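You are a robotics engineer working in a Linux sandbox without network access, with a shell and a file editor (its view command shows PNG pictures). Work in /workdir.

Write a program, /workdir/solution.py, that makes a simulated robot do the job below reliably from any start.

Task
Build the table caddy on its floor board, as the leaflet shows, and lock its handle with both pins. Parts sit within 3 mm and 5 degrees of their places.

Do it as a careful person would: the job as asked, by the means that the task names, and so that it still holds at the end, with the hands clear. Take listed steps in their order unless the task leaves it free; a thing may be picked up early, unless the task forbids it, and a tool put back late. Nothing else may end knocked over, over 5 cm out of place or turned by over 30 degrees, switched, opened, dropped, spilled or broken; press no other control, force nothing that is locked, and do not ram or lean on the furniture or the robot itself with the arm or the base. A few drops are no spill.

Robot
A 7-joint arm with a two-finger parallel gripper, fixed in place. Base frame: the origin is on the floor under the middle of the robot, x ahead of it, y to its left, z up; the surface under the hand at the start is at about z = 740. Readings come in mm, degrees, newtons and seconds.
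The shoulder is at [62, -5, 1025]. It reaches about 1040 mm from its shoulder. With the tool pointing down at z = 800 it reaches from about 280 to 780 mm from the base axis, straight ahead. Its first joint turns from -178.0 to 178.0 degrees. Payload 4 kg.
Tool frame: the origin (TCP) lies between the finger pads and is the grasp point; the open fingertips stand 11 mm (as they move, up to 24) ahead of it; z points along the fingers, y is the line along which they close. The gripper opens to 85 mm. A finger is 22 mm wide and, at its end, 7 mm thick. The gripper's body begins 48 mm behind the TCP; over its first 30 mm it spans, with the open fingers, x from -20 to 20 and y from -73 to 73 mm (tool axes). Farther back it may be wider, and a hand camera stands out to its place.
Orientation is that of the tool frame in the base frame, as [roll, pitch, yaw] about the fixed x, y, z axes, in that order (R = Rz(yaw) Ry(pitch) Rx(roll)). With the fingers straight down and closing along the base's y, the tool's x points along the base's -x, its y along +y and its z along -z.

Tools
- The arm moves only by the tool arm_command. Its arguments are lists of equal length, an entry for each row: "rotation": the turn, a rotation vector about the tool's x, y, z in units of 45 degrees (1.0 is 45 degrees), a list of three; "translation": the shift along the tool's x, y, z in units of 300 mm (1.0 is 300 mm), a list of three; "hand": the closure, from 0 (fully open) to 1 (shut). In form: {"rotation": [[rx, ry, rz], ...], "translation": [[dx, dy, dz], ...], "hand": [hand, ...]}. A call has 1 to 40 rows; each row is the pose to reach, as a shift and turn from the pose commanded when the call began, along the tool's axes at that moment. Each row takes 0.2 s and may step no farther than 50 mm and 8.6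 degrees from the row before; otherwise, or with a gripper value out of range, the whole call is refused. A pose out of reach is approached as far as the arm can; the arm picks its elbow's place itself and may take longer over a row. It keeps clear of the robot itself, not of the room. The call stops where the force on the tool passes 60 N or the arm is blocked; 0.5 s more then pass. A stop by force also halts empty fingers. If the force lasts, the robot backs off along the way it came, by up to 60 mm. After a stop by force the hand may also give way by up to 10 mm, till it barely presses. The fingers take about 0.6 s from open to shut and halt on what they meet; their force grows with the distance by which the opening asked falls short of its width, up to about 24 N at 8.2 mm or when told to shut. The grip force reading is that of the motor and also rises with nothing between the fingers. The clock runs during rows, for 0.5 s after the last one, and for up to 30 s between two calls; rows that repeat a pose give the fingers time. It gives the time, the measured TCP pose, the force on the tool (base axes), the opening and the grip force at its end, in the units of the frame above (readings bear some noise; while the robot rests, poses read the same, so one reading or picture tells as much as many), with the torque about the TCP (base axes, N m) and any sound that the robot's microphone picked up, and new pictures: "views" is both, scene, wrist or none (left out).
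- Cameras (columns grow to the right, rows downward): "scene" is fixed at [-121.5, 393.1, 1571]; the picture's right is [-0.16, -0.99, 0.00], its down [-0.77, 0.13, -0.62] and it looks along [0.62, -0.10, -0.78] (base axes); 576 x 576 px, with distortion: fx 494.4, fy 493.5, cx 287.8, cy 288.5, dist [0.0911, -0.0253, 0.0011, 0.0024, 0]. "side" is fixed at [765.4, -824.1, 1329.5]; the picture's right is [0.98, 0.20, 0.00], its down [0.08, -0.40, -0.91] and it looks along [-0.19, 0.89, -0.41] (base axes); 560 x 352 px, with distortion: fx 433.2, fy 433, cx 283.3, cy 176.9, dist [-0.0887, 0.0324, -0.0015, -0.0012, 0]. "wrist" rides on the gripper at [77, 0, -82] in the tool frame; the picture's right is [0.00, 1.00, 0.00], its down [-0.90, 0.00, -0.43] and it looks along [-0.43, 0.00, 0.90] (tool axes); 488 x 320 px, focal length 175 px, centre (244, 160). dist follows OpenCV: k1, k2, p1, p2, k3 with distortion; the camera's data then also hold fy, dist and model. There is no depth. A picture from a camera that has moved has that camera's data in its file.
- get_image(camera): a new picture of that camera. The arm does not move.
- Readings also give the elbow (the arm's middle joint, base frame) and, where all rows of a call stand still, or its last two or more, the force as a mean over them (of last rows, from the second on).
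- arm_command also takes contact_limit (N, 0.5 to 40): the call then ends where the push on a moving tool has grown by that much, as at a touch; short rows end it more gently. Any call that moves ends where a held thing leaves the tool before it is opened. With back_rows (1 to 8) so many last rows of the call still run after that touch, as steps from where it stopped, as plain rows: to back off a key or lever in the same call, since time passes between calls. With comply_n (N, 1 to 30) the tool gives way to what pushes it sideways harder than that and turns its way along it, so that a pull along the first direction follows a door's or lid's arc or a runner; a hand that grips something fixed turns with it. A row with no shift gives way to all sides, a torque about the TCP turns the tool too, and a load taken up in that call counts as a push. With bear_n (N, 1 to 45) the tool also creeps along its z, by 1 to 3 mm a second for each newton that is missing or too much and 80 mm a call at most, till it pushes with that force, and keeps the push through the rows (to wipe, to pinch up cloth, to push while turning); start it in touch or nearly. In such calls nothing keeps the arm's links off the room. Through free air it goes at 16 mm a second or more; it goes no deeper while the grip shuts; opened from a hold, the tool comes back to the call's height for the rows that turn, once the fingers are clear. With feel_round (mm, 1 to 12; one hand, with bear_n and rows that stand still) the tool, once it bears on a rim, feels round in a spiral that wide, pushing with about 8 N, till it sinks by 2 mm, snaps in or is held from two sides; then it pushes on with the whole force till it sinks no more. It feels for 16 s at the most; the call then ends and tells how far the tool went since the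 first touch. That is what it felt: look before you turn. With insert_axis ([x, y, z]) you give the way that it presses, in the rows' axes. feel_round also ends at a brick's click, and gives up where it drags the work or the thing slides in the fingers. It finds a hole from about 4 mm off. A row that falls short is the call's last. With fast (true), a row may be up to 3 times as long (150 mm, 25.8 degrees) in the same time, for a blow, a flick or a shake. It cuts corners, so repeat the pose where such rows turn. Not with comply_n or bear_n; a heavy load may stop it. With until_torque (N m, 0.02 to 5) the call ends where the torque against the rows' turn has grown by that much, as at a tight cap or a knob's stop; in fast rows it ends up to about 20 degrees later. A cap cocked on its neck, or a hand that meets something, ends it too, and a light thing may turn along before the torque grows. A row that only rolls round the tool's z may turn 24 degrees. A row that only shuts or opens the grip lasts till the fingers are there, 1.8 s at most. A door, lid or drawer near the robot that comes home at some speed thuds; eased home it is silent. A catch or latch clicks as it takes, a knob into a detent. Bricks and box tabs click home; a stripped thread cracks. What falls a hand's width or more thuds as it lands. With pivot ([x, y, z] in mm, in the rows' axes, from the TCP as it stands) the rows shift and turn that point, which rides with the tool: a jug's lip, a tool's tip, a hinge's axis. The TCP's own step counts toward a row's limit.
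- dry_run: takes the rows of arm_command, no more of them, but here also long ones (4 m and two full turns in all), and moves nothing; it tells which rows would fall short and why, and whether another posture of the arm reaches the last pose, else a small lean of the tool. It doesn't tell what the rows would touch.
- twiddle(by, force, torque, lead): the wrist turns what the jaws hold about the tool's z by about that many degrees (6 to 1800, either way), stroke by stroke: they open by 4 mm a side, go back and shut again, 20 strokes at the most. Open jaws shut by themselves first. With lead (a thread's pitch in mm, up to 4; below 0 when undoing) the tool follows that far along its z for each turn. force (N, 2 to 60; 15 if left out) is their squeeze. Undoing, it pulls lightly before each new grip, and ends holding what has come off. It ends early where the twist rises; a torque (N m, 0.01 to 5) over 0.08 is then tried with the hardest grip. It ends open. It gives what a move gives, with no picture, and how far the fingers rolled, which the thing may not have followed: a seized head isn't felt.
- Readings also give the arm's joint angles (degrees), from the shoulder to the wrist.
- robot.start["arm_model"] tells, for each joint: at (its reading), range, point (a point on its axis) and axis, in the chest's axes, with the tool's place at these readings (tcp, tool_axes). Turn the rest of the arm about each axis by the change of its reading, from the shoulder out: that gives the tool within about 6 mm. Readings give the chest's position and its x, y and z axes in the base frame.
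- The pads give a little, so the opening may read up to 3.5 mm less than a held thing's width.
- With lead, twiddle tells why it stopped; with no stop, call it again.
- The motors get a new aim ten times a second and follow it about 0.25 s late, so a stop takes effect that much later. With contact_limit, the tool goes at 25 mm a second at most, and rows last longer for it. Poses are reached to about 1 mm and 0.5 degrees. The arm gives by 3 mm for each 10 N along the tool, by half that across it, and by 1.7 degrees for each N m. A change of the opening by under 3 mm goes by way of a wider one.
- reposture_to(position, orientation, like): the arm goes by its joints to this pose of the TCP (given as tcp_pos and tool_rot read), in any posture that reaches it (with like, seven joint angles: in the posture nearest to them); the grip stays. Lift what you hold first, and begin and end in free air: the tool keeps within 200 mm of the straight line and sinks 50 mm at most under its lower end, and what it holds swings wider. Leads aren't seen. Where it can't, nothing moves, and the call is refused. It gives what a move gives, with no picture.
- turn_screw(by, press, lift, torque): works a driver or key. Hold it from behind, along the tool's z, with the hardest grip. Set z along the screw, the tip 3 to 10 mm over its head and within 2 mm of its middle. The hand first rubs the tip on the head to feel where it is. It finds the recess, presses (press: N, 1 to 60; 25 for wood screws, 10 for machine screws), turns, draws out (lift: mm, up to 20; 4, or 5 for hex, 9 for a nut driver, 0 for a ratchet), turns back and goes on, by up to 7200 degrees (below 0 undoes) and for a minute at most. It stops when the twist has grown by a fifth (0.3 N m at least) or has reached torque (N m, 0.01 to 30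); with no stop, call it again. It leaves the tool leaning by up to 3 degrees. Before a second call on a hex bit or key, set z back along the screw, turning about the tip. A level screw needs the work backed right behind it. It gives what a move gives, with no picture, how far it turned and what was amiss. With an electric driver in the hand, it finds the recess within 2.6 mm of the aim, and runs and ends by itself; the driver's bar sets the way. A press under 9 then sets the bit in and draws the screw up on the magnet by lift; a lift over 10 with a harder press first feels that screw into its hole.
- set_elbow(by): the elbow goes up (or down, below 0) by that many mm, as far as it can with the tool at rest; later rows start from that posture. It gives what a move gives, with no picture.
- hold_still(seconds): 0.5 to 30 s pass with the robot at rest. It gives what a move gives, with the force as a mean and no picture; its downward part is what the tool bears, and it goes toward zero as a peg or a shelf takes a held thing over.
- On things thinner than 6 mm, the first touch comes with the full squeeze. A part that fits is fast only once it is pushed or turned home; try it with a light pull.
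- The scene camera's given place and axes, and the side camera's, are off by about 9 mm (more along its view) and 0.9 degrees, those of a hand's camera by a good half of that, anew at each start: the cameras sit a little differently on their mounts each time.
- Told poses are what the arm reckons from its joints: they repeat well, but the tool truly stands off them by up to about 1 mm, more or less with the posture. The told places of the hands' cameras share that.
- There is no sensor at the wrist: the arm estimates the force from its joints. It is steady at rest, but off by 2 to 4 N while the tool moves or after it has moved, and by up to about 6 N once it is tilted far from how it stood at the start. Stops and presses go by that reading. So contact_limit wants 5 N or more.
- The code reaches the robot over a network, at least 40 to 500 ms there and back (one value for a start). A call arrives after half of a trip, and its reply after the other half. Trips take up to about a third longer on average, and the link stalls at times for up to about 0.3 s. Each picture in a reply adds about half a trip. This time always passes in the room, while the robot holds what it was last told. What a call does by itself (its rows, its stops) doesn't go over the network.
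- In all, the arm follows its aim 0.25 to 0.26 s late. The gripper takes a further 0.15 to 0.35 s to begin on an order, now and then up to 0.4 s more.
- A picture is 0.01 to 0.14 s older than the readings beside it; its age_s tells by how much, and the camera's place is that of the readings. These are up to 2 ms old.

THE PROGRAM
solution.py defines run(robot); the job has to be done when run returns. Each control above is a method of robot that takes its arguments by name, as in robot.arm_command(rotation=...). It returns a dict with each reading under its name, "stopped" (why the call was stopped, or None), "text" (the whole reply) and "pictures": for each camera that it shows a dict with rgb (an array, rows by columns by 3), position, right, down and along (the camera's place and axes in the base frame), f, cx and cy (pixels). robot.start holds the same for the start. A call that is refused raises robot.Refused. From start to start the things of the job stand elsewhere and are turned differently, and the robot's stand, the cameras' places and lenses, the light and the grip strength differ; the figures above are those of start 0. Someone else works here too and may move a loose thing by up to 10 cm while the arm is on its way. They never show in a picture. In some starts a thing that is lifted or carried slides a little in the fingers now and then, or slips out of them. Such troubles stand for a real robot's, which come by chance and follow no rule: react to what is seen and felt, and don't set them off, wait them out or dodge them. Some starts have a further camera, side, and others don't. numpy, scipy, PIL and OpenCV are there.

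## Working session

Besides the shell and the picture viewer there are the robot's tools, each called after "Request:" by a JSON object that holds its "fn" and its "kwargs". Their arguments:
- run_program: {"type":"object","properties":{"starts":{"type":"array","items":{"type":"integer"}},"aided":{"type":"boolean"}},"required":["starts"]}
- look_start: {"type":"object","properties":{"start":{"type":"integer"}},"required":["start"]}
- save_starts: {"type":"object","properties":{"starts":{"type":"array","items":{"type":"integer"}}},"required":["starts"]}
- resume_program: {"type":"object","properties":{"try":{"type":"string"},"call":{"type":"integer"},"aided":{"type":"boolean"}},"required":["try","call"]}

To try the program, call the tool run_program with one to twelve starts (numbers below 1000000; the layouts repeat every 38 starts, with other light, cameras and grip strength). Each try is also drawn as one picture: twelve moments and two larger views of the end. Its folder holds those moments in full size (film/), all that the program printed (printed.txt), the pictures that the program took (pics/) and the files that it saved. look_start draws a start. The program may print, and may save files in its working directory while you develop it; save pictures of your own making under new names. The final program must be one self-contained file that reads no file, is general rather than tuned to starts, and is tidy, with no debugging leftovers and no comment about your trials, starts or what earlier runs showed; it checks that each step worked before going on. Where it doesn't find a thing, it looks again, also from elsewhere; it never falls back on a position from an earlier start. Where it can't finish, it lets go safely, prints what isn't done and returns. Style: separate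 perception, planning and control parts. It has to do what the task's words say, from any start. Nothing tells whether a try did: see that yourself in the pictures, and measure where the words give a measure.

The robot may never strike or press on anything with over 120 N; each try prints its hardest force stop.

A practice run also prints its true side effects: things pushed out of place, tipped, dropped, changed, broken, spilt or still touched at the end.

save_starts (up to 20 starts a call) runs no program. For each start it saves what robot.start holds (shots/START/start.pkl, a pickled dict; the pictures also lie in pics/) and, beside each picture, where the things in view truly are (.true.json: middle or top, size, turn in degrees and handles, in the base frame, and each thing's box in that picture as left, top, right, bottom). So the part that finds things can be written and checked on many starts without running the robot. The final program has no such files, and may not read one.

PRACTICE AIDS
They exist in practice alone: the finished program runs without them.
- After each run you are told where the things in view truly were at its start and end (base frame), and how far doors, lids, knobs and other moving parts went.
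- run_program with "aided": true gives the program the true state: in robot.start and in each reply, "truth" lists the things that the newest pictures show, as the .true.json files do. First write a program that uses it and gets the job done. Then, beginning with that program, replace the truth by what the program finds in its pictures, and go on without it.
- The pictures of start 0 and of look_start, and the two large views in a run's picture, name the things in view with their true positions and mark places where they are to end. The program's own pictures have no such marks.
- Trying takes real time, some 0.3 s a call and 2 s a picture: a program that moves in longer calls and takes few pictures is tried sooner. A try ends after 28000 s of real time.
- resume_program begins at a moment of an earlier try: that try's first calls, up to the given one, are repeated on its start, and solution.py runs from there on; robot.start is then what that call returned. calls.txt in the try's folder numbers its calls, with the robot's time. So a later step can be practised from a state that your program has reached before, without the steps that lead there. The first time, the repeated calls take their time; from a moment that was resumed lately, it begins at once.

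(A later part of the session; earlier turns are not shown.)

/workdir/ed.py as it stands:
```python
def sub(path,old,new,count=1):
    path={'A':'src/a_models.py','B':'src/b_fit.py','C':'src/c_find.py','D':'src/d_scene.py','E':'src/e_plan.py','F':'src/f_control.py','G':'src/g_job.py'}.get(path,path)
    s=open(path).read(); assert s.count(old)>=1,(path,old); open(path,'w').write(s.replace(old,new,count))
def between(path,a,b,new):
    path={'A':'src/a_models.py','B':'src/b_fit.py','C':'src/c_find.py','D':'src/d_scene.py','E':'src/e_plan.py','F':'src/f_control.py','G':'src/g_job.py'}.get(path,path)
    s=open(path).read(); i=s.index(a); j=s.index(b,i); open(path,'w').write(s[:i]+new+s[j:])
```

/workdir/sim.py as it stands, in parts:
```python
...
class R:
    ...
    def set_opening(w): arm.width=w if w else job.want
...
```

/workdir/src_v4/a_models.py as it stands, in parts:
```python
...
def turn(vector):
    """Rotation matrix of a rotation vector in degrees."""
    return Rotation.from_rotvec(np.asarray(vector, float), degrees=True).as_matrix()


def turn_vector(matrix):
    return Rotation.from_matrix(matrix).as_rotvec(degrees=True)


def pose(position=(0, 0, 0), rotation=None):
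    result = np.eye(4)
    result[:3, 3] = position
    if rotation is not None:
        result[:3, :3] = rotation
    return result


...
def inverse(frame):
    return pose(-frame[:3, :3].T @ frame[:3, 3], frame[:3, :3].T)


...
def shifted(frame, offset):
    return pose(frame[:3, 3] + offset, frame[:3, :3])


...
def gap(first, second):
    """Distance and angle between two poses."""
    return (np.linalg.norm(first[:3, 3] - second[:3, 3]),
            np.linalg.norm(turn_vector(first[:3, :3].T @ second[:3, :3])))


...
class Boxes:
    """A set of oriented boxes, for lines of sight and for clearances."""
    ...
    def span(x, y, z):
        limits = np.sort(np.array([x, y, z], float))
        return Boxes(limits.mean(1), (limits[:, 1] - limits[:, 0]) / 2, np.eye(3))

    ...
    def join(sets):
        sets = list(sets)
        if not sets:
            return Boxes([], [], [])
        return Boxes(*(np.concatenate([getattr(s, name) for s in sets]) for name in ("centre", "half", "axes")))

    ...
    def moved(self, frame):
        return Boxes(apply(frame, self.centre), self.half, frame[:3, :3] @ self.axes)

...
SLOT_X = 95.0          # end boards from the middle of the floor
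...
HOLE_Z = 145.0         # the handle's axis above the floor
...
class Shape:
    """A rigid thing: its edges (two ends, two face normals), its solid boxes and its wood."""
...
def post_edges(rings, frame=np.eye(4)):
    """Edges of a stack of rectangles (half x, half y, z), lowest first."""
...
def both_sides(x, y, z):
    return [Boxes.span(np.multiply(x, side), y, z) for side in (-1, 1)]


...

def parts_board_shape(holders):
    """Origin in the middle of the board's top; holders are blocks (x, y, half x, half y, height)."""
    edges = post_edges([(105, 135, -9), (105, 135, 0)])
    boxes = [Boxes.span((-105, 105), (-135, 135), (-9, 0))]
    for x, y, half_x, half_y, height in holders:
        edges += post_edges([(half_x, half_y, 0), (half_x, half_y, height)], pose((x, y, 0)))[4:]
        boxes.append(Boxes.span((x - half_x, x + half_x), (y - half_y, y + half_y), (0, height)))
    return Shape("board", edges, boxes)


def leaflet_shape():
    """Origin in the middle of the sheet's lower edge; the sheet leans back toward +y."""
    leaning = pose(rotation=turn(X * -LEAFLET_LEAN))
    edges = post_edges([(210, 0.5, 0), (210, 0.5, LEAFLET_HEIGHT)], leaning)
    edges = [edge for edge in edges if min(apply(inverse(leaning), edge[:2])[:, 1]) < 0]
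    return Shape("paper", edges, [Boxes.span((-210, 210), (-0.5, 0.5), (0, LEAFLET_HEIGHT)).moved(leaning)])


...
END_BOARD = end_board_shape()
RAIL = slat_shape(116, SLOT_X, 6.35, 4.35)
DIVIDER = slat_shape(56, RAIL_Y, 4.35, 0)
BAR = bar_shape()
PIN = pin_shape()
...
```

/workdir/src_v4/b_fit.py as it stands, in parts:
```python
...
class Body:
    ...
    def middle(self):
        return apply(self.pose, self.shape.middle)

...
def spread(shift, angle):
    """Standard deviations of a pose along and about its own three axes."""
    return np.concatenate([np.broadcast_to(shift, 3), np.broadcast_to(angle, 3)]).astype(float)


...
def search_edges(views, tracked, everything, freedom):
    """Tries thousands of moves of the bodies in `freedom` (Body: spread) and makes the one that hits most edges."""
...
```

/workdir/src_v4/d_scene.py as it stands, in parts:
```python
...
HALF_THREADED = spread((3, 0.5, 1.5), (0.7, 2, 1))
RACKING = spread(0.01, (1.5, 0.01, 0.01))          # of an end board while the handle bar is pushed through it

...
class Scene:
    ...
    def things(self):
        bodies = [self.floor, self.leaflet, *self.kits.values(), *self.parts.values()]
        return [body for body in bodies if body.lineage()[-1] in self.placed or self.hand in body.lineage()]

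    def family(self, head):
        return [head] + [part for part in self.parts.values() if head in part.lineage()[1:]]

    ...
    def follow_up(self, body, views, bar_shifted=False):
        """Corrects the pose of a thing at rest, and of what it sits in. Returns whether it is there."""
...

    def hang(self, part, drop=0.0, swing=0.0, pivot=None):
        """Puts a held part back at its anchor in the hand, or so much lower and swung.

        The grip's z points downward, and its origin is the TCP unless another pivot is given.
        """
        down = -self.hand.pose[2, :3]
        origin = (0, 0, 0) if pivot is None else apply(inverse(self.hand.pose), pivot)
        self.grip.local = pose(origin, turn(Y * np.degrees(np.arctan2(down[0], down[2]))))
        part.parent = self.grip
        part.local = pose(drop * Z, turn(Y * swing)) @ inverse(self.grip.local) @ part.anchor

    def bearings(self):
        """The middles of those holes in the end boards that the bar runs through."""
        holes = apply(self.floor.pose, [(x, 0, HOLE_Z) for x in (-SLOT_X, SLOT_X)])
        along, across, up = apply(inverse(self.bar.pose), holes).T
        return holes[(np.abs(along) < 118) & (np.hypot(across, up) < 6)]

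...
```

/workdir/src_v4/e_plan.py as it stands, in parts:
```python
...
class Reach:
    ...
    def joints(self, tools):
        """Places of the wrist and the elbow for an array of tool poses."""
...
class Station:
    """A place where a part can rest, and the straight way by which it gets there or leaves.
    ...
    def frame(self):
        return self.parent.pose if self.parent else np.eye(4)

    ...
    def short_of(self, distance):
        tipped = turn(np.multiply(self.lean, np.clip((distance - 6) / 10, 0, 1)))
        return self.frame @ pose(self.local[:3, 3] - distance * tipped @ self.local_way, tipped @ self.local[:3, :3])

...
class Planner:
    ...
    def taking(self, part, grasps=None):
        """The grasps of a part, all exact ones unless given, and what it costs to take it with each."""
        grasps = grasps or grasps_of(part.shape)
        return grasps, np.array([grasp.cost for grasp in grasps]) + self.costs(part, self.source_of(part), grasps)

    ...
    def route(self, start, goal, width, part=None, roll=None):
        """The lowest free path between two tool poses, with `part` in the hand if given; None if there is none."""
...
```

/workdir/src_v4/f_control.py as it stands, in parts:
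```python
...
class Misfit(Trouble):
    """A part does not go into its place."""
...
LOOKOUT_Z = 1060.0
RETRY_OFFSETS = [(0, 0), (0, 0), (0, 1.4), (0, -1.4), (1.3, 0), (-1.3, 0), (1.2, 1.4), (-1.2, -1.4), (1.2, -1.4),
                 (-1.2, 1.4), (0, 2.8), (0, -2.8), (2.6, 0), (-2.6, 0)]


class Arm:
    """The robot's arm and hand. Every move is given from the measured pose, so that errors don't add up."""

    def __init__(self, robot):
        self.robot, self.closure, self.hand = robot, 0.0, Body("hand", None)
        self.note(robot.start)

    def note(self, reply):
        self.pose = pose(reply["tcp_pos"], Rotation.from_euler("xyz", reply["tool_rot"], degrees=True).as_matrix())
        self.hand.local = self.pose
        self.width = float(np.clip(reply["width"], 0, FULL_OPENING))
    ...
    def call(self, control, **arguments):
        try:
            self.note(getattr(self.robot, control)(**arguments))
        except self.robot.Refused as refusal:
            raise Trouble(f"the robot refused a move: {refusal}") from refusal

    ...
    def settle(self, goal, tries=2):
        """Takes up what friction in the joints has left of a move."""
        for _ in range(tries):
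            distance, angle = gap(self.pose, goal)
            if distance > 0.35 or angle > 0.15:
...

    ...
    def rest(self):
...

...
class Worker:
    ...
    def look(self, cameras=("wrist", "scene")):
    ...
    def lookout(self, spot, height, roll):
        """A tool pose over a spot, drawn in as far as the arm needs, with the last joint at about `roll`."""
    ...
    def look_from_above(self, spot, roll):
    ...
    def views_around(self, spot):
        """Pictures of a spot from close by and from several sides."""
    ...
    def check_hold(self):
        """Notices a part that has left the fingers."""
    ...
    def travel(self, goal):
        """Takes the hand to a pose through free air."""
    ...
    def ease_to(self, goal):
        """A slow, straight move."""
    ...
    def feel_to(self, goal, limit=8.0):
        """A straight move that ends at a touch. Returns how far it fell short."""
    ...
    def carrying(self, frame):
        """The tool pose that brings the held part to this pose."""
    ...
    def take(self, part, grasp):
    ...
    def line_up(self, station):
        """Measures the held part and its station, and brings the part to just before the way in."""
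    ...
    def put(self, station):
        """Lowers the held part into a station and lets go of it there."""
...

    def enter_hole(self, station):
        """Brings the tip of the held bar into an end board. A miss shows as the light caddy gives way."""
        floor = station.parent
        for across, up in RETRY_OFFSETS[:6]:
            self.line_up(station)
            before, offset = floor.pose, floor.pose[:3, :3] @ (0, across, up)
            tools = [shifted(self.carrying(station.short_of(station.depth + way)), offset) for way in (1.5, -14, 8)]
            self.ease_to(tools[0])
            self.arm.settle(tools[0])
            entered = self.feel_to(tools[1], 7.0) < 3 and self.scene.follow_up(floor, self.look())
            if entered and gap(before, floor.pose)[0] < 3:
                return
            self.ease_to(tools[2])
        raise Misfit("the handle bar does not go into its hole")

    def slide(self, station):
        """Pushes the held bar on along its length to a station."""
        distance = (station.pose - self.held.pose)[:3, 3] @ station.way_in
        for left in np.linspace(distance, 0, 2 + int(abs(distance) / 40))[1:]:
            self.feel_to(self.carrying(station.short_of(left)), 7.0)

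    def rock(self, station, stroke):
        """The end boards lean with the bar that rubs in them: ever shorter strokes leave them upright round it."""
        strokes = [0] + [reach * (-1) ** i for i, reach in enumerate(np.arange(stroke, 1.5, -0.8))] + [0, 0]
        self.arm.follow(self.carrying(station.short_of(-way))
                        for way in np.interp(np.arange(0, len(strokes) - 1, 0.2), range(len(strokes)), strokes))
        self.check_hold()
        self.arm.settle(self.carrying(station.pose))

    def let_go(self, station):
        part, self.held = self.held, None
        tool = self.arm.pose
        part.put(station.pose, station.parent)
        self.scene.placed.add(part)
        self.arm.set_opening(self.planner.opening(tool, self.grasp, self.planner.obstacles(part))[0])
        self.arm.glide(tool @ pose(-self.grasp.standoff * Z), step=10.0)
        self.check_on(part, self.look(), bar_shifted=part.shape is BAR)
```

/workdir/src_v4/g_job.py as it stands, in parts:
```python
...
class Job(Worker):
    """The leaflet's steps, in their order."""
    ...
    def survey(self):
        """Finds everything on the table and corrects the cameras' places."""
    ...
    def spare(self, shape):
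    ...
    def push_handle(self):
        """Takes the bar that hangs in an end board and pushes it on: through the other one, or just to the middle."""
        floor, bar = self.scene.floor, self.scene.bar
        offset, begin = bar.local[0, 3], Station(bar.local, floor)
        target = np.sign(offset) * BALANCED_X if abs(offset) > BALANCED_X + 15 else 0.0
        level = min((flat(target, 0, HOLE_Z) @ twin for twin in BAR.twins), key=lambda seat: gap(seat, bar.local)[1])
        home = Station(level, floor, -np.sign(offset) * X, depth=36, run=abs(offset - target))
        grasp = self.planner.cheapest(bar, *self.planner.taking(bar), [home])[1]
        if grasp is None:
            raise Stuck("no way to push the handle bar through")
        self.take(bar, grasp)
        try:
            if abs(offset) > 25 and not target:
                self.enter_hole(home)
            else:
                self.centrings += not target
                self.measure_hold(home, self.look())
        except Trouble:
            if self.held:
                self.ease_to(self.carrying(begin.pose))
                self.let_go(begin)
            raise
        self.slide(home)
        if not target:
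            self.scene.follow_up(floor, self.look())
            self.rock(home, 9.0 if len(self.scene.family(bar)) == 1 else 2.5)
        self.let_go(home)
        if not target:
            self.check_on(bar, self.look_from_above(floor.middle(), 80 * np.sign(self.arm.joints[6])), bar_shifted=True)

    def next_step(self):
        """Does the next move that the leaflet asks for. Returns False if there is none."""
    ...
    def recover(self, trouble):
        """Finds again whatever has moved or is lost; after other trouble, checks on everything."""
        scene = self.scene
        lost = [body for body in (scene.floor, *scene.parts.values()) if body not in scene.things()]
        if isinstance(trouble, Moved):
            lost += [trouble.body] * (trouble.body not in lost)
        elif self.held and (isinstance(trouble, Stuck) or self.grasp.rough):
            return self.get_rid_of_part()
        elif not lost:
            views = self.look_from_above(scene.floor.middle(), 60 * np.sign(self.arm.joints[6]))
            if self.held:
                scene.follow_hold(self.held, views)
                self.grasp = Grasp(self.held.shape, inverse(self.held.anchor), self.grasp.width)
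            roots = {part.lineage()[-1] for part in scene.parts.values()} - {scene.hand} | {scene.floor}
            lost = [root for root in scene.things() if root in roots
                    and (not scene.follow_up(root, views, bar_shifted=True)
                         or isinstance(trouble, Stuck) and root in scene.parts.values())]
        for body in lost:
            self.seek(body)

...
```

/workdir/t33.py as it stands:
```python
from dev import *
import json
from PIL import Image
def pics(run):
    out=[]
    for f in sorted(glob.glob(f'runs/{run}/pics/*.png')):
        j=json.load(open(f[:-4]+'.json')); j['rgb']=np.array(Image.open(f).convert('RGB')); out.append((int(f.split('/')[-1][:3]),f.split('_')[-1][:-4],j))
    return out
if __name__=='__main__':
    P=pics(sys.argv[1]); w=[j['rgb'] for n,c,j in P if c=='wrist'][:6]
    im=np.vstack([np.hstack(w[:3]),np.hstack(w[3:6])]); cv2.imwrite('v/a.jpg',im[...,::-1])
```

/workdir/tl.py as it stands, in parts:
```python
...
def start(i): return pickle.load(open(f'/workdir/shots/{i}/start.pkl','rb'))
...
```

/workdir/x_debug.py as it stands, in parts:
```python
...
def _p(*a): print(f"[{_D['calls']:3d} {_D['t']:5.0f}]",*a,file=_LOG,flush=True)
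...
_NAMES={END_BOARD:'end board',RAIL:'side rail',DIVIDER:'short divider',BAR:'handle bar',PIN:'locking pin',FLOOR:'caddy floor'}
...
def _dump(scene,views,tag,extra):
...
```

View /workdir/v/a.jpg

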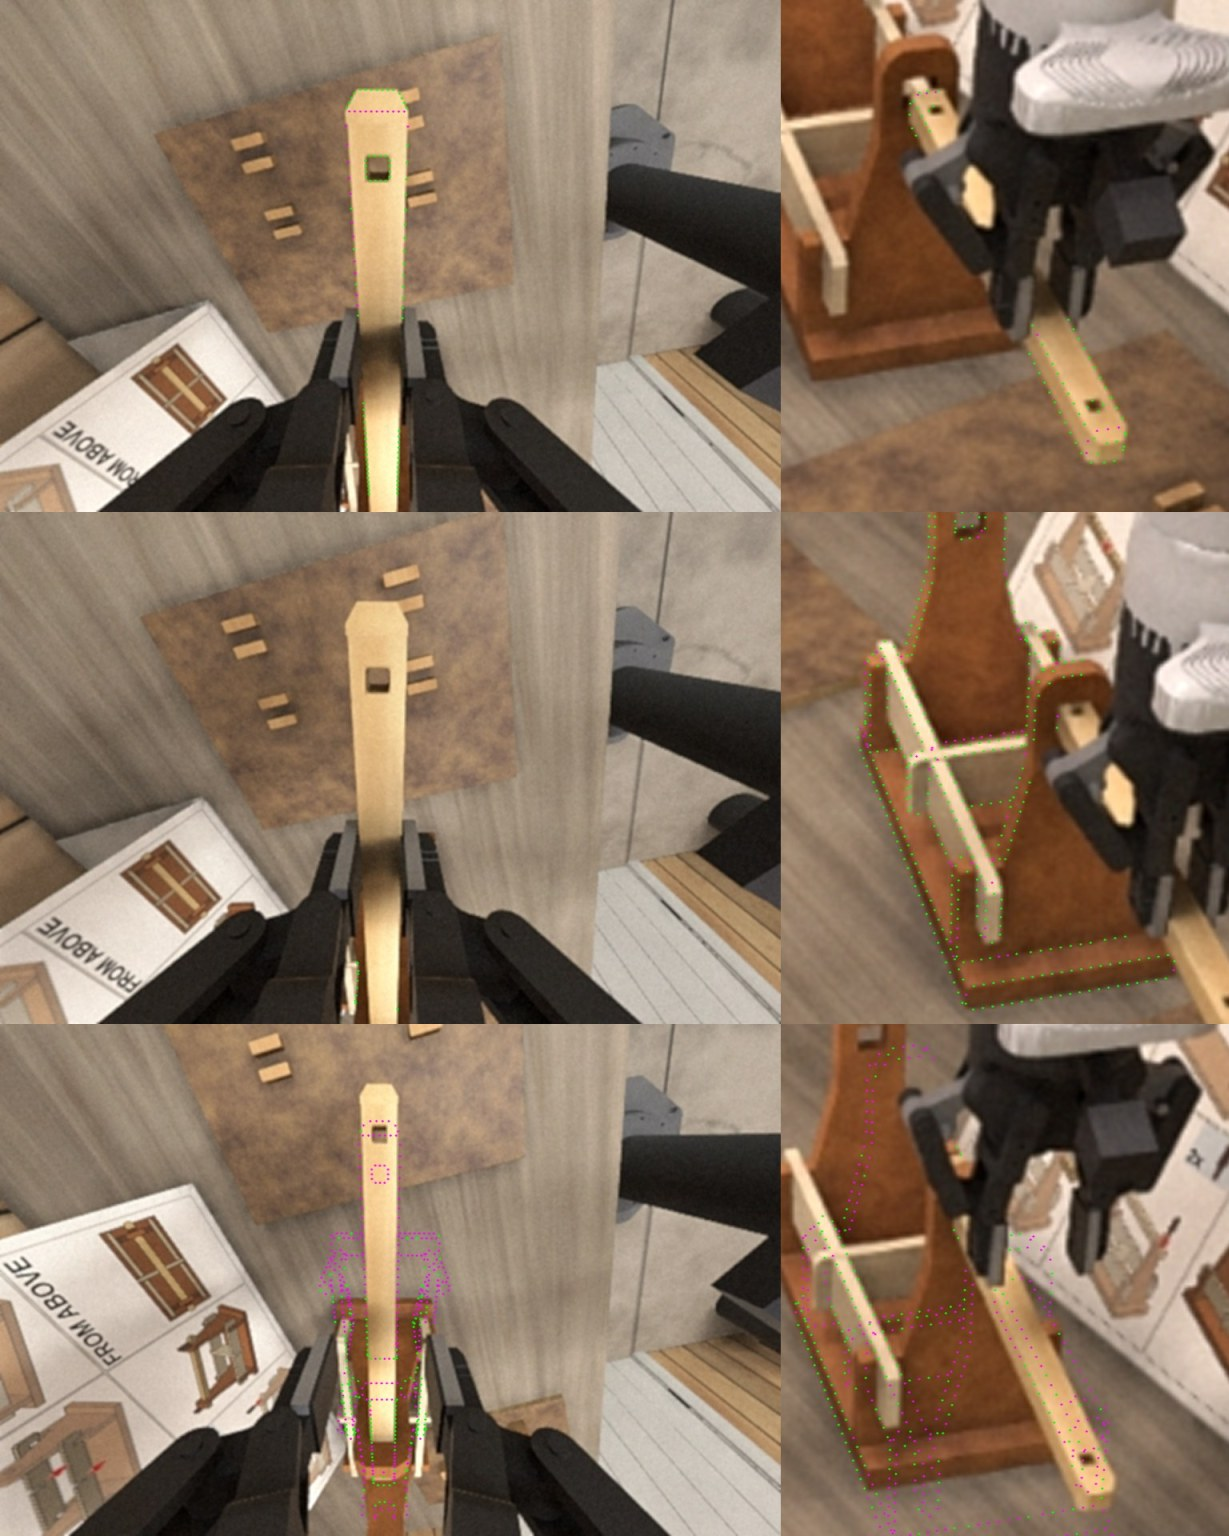

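```bash
cd /workdir && grep -l "w 0\.[0-9] \|w -0\." runs/*/log.txt | while read f; do echo "== $f"; grep -n -m1 -B4 -E " w -?0\.[0-9] " $f | cut -c1-190; done; for d in runs/018_start*; do echo $d $(stat -c '%y' $d/log.txt | cut -c12-19) $(tail -1 $d/log.txt); done; nproc; free -g | head -2; df -h /workdir | tail -1; du -sh runs
```

```text
== runs/010_start1/log.txt
38-[103   191]     arm_command 8 [625.3 277.9 790.5] F [ 0.3 -2.6  1.7] w 28.5   
39-[104   192]     arm_command 4 [624.9 278.1 783.8] F [ 0.2 -2.4  2.6] w 28.5   
40-[108   199]   taken w 8.0 [ 32.2  55.5  14.5  59.9 -13.4  66.3  28.5]
41-[108   199] PUT floor board [ 0. 42. 42.  0.  0.  0.] w8 tip[-20.   0.  -8.] tilt0
42:[109   202]     arm_command 24 [ 570.2  360.4 1003.3] F [-1.2  1.  -0.9] w 0.0 stopped in row 13: the held thing left the to  ['heard: thud']
== runs/012_start1/log.txt
60-[147   257]     arm_command 8 [624.4 277.3 790.2] F [ 0.9 -2.   0.8] w 28.1   
61-[148   259]     arm_command 4 [624.9 278.  783.6] F [ 1.4 -1.1  1.1] w 28.1   
62-[152   266]   taken w 8.0 [ 34.3  55.9  18.8  60.1 -16.5  66.7  29.8]
63-[152   266] PUT floor board [  0. -42.  42.   0.   0.   0.] w8 tip[-20.   0.  -8.] tilt0
64:[153   268]     arm_command 15 [582.1 330.4 906.9] F [0.4 0.8 1.5] w 0.0 stopped in row 10: the held thing left the to  
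== runs/012_start2/log.txt
92-[206   402]     set_elbow 0 [544.8 203.7 817.4] F [1.4 2.1 1.2] w 36.7  [  33.4   43.4   16.9   88.7  -13.8   49.5 -131.9] 
93-[209   404] follow_up handle bar True moved [ 0.13  0.81  0.23  0.07  0.15 -0.01]  wr1.00/111 sc1.00/58 err [ 0.5 -1.1 -0.3] tilt 0
94-[211   409]     arm_command 8 [544.7 204.  781.9] F [-0.6  2.2  0.9] w 36.7   
95-[212   411]     arm_command 4 [545.  203.3 774.2] F [0.4 2.2 1.4] w 36.7   
96:[216   418]     arm_command 6 [544.7 203.4 796. ] F [1.2 1.9 1.7] w 0.0 stopped in row 6: the held thing left the too  
== runs/012_start24/log.txt
70-[166   274]     arm_command 8 [681.  136.2 790.5] F [-0.5  1.1  0.1] w 28.2   
71-[167   275]     arm_command 4 [681.4 134.9 781.6] F [-0.7 -0.5  0.1] w 28.2   
72-[171   282]   taken w 8.0 [ 17.2  56.2  12.1  58.2 -11.1  66.8  26. ]
73-[171   282] PUT floor board [ 0. 42. 42.  0.  0.  0.] w8 tip[-20.   0.  -8.] tilt0
74:[172   286]     arm_command 31 [ 532.4  305.3 1042.7] F [-1.7  1.6 -1.8] w 0.0 stopped in row 19: the held thing left the to  ['heard: thud']
== runs/018_start119/log.txt
9-[ 37    87]     arm_command 13 [155.7 702.1 916.6] F [-1.1 -0.4 -0.4] w 32.5   
10-[ 38    88]     arm_command 4 [155.8 705.8 908.5] F [-0.8 -0.7 -0.4] w 32.5   
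11-[ 42    95]   taken w 12.0 [ 90.5  51.4  15.4  47.   -6.4  69.  -23.1]
12-[ 42    95] PUT floor board [-95.   0.   0.   0.   0.  90.] w12 tip[  4.   0. 119.] tilt15
13:[ 43    98]     arm_command 25 [ 167.4  679.5 1123.6] F [0.2 0.1 0.4] w 0.0 stopped in row 10: the held thing left the to  ['heard: thud']
runs/018_start119 23:47:12 [ 83 248] cpu 124.338952852
runs/018_start120 23:51:14 [358 583] cpu 57.412938854
runs/018_start121 23:51:53 [364 557] cpu 57.650267627
runs/018_start122 23:53:07 [377 645] cpu 59.534264139
runs/018_start130 23:59:20 [596 1068] cpu 70.33066307
runs/018_start143 23:52:18 [344 612] cpu 55.268391173999994
runs/018_start147 23:55:38 [372 713] cpu 238.394117626
runs/018_start151 23:52:32 [372 658] cpu 58.521938295
2
               total        used        free      shared  buff/cache   available
Mem:               3           0           3           0           0           3
/dev/vda        252G  7.1G   75G   9% /
5.5G	runs
```

```bash
cd /workdir && sed -n 316,329p src/a_models.py && cat ed.py build.py && cat sim.py | head -80
```

```text
FLOOR = floor_shape()
END_BOARD = end_board_shape()
RAIL = slat_shape(116, SLOT_X, 6.35, 4.35)
DIVIDER = slat_shape(56, RAIL_Y, 4.35, 0)
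BAR = bar_shape()
PIN = pin_shape()
LEAFLET = leaflet_shape()
END_KIT = parts_board_shape([(-60, 45, 18.9, 33, 17.9), (5, 45, 18.9, 33, 17.9), (70, -60, 11.7, 11.7, 26),
                             (70, 20, 11.7, 11.7, 26), (-30, -93.8, 20, 4, 12), (-30, -76.2, 20, 4, 12)])
RAIL_KIT = parts_board_shape([(x + side * 8.8, y, 4, 12, 12) for x in (15, 73) for y in (-60, 60) for side in (-1, 1)])
KITS = {"end kit": END_KIT, "rail kit": RAIL_KIT}

# Each part: its shape, the board that it is delivered on and its place there.
PARTS = {
def sub(path,old,new,count=1):
    path={'A':'src/a_models.py','B':'src/b_fit.py','C':'src/c_find.py','D':'src/d_scene.py','E':'src/e_plan.py','F':'src/f_control.py','G':'src/g_job.py'}.get(path,path)
    s=open(path).read(); assert s.count(old)>=1,(path,old); open(path,'w').write(s.replace(old,new,count))
def between(path,a,b,new):
    path={'A':'src/a_models.py','B':'src/b_fit.py','C':'src/c_find.py','D':'src/d_scene.py','E':'src/e_plan.py','F':'src/f_control.py','G':'src/g_job.py'}.get(path,path)
    s=open(path).read(); i=s.index(a); j=s.index(b,i); open(path,'w').write(s[:i]+new+s[j:])
import glob,sys
s=''.join(open(f).read() for f in sorted(glob.glob('/workdir/src/[a-z]_*.py'))).rstrip()+'\n'
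for extra in sys.argv[1:]: s+='\n\n'+open(extra).read()
open('/workdir/solution.py','w').write(s); compile(s,'solution.py','exec'); print(len(s.splitlines()),'lines')
"""Kinematic dry run of the job logic."""
from dev import *
import sys
class R:
    class Refused(Exception): pass
    def __init__(s,i): s.start=start(i)
LEAF=pickle.load(open('v/leaf.pkl','rb'))
def setup(i):
    job=Job(R(i)); sc=job.scene; B=true_bodies(i); t=truth(i)
    sc.floor.put(B['floor'].pose); 
    for k in KITS: sc.kits[k].put(B[k].pose)
    if 'bar' in B: sc.bar.put(B['bar'].pose)
    else: return None
    L=LEAF[i]; mid=apply(L,LEAFLET.middle)[:2] if i!=21 else (560,534)
    sc.leaflet.put(flat(*mid,741,-45)@pose((0,-72,0)))
    sc.placed|={sc.floor,sc.leaflet,sc.bar,*sc.kits.values()}
    arm=job.arm; job.log=[]; job.minroom=99
    def follow(path,**k):
        path=np.array(list(path)); rooms,rolls=job.reach.judge(np.concatenate([arm.pose[None],path])); rolls=np.unwrap(rolls,period=360)
        arm.joints=list(arm.joints); arm.joints[6]+=rolls[-1]-rolls[0]; arm.pose=arm.hand.local=path[-1]; job.minroom=min(job.minroom,rooms.min()); return True
    arm.follow=follow
    def set_opening(w): arm.width=w if w else job.want
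    arm.set_opening=set_opening
    arm.pose=arm.hand.local=job.lookout(sc.floor.middle(),1000,60); arm.joints=[0]*6+[job.reach.judge(arm.pose[None])[1][0]]
    job.look=lambda *a:[]; job.check_on=lambda *a,**k:None; job.measure_hold=lambda *a:False; job.raise_elbow=lambda:None; job.inspect=lambda:None
    sc.follow_up=lambda *a,**k:True; sc.follow_hold=lambda *a,**k:(True,0); job.seek=lambda *a:None
    def push_in(st,off): follow([job.carrying(st.pose)]); return 0
    job.push_in=push_in
    take=job.take
    def tk(part,g): job.want=g.width; take(part,g)
    job.take=tk
    lg=job.let_go
    def let_go(st):
        g=job.grasp; job.log.append(f"{job.held.name[:1]}{'' if st.parent in (sc.floor,sc.bar) else '>'+(st.parent.name[0] if st.parent else 'T')}:w{g.width:.0f}t{np.degrees(np.arccos(min(1,-(st.pose@g.tool)[2,2]))):.0f}"+(str(np.round(apply(g.tool,Z*fingertip(g.width))[1:]).astype(int).tolist()).replace(' ','') if job.held.shape is PIN else '')); lg(st)
    job.let_go=let_go
    def tinit(s,*a): Exception.__init__(s,*a); job.log.append('!!'+str(a[0])[:25])
    Trouble.__init__=tinit
    return job
def go(job):
    try: job.build(); return 'ok'
    except GiveUp as e: return 'FAIL'
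if __name__=='__main__':
    for i in eval(sys.argv[1]):
        t=time.time(); job=setup(i)
        if job is None: print(i,'no truth'); continue
        r=go(job); print(i,r,f'room {job.minroom:.0f} {time.time()-t:.0f}s',' '.join(x for x in job.log if not x.endswith('t0') or '>' in x),flush=True)
```

```bash
cd /workdir && cat > e1.py <<'EOF'
from ed import *
between('A','def parts_board_shape(holders):','def leaflet_shape','''def parts_board_shape(holders, pockets=()):
    """Origin in the middle of the board's top.

    Holders are blocks (x, y, half x, half y, height); `pockets` has the half sizes of the first ones' hollows.
    """
    edges = post_edges([(105, 135, -9), (105, 135, 0)])
    boxes = [Boxes.span((-105, 105), (-135, 135), (-9, 0))]
    for (x, y, half_x, half_y, height), pocket in itertools.zip_longest(holders, pockets):
        edges += post_edges([(half_x, half_y, 0), (half_x, half_y, height)], pose((x, y, 0)))[4:]
        walls = [Boxes.span((-half_x, half_x), (-half_y, half_y), (0, height))]
        if pocket:
            walls = both_sides((pocket[0], half_x), (-half_y, half_y), (0, height))
            walls += [Boxes.span((-half_x, half_x), (side * pocket[1], side * half_y), (0, height)) for side in (-1, 1)]
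        boxes.append(Boxes.join(walls).moved(pose((x, y, 0))))
    return Shape("board", edges, boxes)


''')
sub('A','''(-30, -93.8, 20, 4, 12), (-30, -76.2, 20, 4, 12)])''','''(-30, -93.8, 20, 4, 12), (-30, -76.2, 20, 4, 12)],
                            [(6.9, 21), (6.9, 21), (3.7, 3.7), (3.7, 3.7)])''')
sub('D','''RACKING = ''','''DRAGGED = spread((9, 0.7, 0.01), (0.01, 0.01, 0.5))    # of the caddy while the bar is pushed into it
RACKING = ''')
sub('D','''    def hang(self, part''','''    def follow_drag(self, views):
        """Corrects the pose of the caddy that the bar may have taken along. Returns how far it has gone."""
        before = self.floor.pose
        search_edges(views, self.family(self.floor), self.things(), {self.floor: DRAGGED})
        if not self.follow_up(self.floor, views):
            self.floor.put(before)
            if not self.follow_up(self.floor, views):
                return np.inf
        return gap(before, self.floor.pose)[0]

    def hang(self, part''')
between('F','    def enter_hole(self','    def rock(self','''    def enter_hole(self, station):
        """Brings the tip of the held bar into an end board. A miss shows as the light caddy gives way."""
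        for across, up in RETRY_OFFSETS[:6]:
            self.line_up(station)
            offset = station.frame[:3, :3] @ (0, across, up)
            tools = [shifted(self.carrying(station.short_of(station.depth + way)), offset) for way in (1.5, -14, 8)]
            self.ease_to(tools[0])
            self.arm.settle(tools[0])
            if self.feel_to(tools[1], 7.0) < 3 and self.scene.follow_drag(self.look()) < 3:
                return
            self.ease_to(tools[2])
        raise Misfit("the handle bar does not go into its hole")

    def slide(self, station):
        """Pushes the held bar on to a station, stroke by stroke. Where it jams, the light caddy goes along.

        An end board leans with the bar that rubs in it, so a bar that runs through just one goes with its tip dipped.
        """
        side = np.sign(station.local[0, 3])
        hole, hinge = pose((side * SLOT_X, 0, HOLE_Z)), np.cross(Z, station.local_way) * abs(side)

        def tool(left, dip, lift):
            local = shifted(station.local, lift * Z - left * station.local_way)
            return self.carrying(station.frame @ hole @ pose(rotation=turn(hinge * dip)) @ inverse(hole) @ local)

        def to_go():
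            return (station.pose - self.held.pose)[:3, 3] @ station.way_in

        for stroke, dip, lift in SLIDING_WAYS:
            self.ease_to(tool(to_go(), dip, lift))
            for _ in range(int(150 / stroke)):
                short = self.feel_to(tool(max(to_go() - stroke, 0) if to_go() > stroke + 4 else 0, dip, lift), 7.0)
                if self.scene.follow_drag(self.look()) > 4 or short > 4:
                    break
                if to_go() < 4:
                    return self.ease_to(self.carrying(station.pose))
            self.ease_to(tool(to_go() + 7, dip, lift))
        self.leave_threaded()
        raise Misfit("the handle bar jams in its hole")

    def leave_threaded(self):
        """Lets go of the bar where it is in the end boards."""
        floor = self.scene.floor
        self.let_go(Station(inverse(floor.pose) @ self.held.pose, floor))

''')
sub('F','''

class Arm:''','''SLIDING_WAYS = [(24, 2.0, 0.0), (14, 3.5, -1.0), (14, 0.5, 1.0), (14, 2.0, -2.0)]     # the bar's stroke, dip and lift


class Arm:''')
sub('F','''(-2.6, 0)]
SLIDING''','''(-2.6, 0)]
SLIDING''') if False else None
sub('G','''        if not target:
            self.scene.follow_up(floor, self.look())
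            self.rock(''','''        if not target:
            self.rock(''')
sub('G','''        scene = self.scene
        lost = [body''','''        scene = self.scene
        if self.held is scene.bar and len(scene.bearings()):
            self.leave_threaded()
        lost = [body''')
EOF
python e1.py && sed -n 30,42p src/f_control.py
```

```text
LOOKOUT_Z = 1060.0
RETRY_OFFSETS = [(0, 0), (0, 0), (0, 1.4), (0, -1.4), (1.3, 0), (-1.3, 0), (1.2, 1.4), (-1.2, -1.4), (1.2, -1.4),
                 (-1.2, 1.4), (0, 2.8), (0, -2.8), (2.6, 0), (-2.6, 0)]
SLIDING_WAYS = [(24, 2.0, 0.0), (14, 3.5, -1.0), (14, 0.5, 1.0), (14, 2.0, -2.0)]     # the bar's stroke, dip and lift


class Arm:
    """The robot's arm and hand. Every move is given from the measured pose, so that errors don't add up."""

    def __init__(self, robot):
        self.robot, self.closure, self.hand = robot, 0.0, Body("hand", None)
```

```bash
cd /workdir && cat > x_collect.py <<'EOF'
def _collect(robot):
    job=Job(robot); sc=job.scene; arm=job.arm
    rnd=np.random.default_rng(int(np.asarray(robot.start['pictures']['scene']['rgb']).sum()))
    job.survey()
    mode=int(rnd.integers(4)); _p('MODE',mode)
    for _ in range([0,1,2,4][mode]):
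        try: job.next_step()
        except Trouble as t: job.recover(t)
    for shape in [(END_BOARD,DIVIDER,PIN),(END_BOARD,RAIL,PIN),(RAIL,PIN,BAR),(DIVIDER,BAR,PIN)][mode]:
        try:
            part=[p for p in job.spare(shape)][int(rnd.integers(len(job.spare(shape))))]
            g,c=job.planner.taking(part); job.take(part,g[int(c.argmin())])
            goal=job.lookout(sc.floor.middle(),1000+40*(shape is END_BOARD),job.arm.joints[6]*0.5)
            path=job.planner.route(arm.pose,goal,round(arm.width),part,arm.joints[6])
            k=int(rnd.integers(3,min(len(path),24)+1)); arm.closure=1.0
            rows=[inverse(arm.pose)@t for t in path[:min(k+2,len(path))]]
            arm.call('arm_command',rotation=[(turn_vector(r[:3,:3])/45).tolist() for r in rows],translation=[(r[:3,3]/300).tolist() for r in rows],hand=[1.0]*(len(rows)-3)+[0.55]*3,views='none')
            arm.rest(); arm.set_opening(0)
            try: job.check_hold()
            except Moved: pass
            spot=part.middle(); side=np.sign(arm.joints[6])
            far=job.look_from_above(spot,60*side)+job.look_from_above(spot,150*side)
            known=[b.middle() for b in sc.things() if b.shape is shape]
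            c=[t for t in _D['truth'] if t['name']==_NAMES[shape] and all(np.linalg.norm(np.array(t['centre'])-m)>6 for m in known)]
            _p('DROPPED',part.name,'from',spot,'to',[(t['centre'],t['tilt']) for t in c])
            near=job.views_around(np.array(c[0]['centre'],float)) if c else []
            _dump(sc,far+near,'drop',(part.name,spot,len(far),c))
        except Trouble as t:
            if job.held: break
    job.travel(job.lookout(sc.floor.middle(),LOOKOUT_Z,0))
_run=_collect
EOF
python build.py x_debug.py x_collect.py && sed -i 's/sc.follow_up=lambda \*a,\*\*k:True;/sc.follow_up=lambda *a,**k:True; sc.follow_drag=lambda *a:0.0;/' sim.py && python sim.py "[3,16]" && python t35.py 016_start43
```

```text
2313 lines
3 ok room 21 15s e:w12t8 p:w16t0[8,5] p:w16t0[-9,5]
16 ok room 7 8s e:w12t45 e:w12t30 p:w16t30[18,7] p:w16t0[-9,5]
016_start43 3 True [ 2. -0.  0.] True [2. 1. 0.] True  True [ 2. -0. -0.] True [2. 0. 0.] 25s
```

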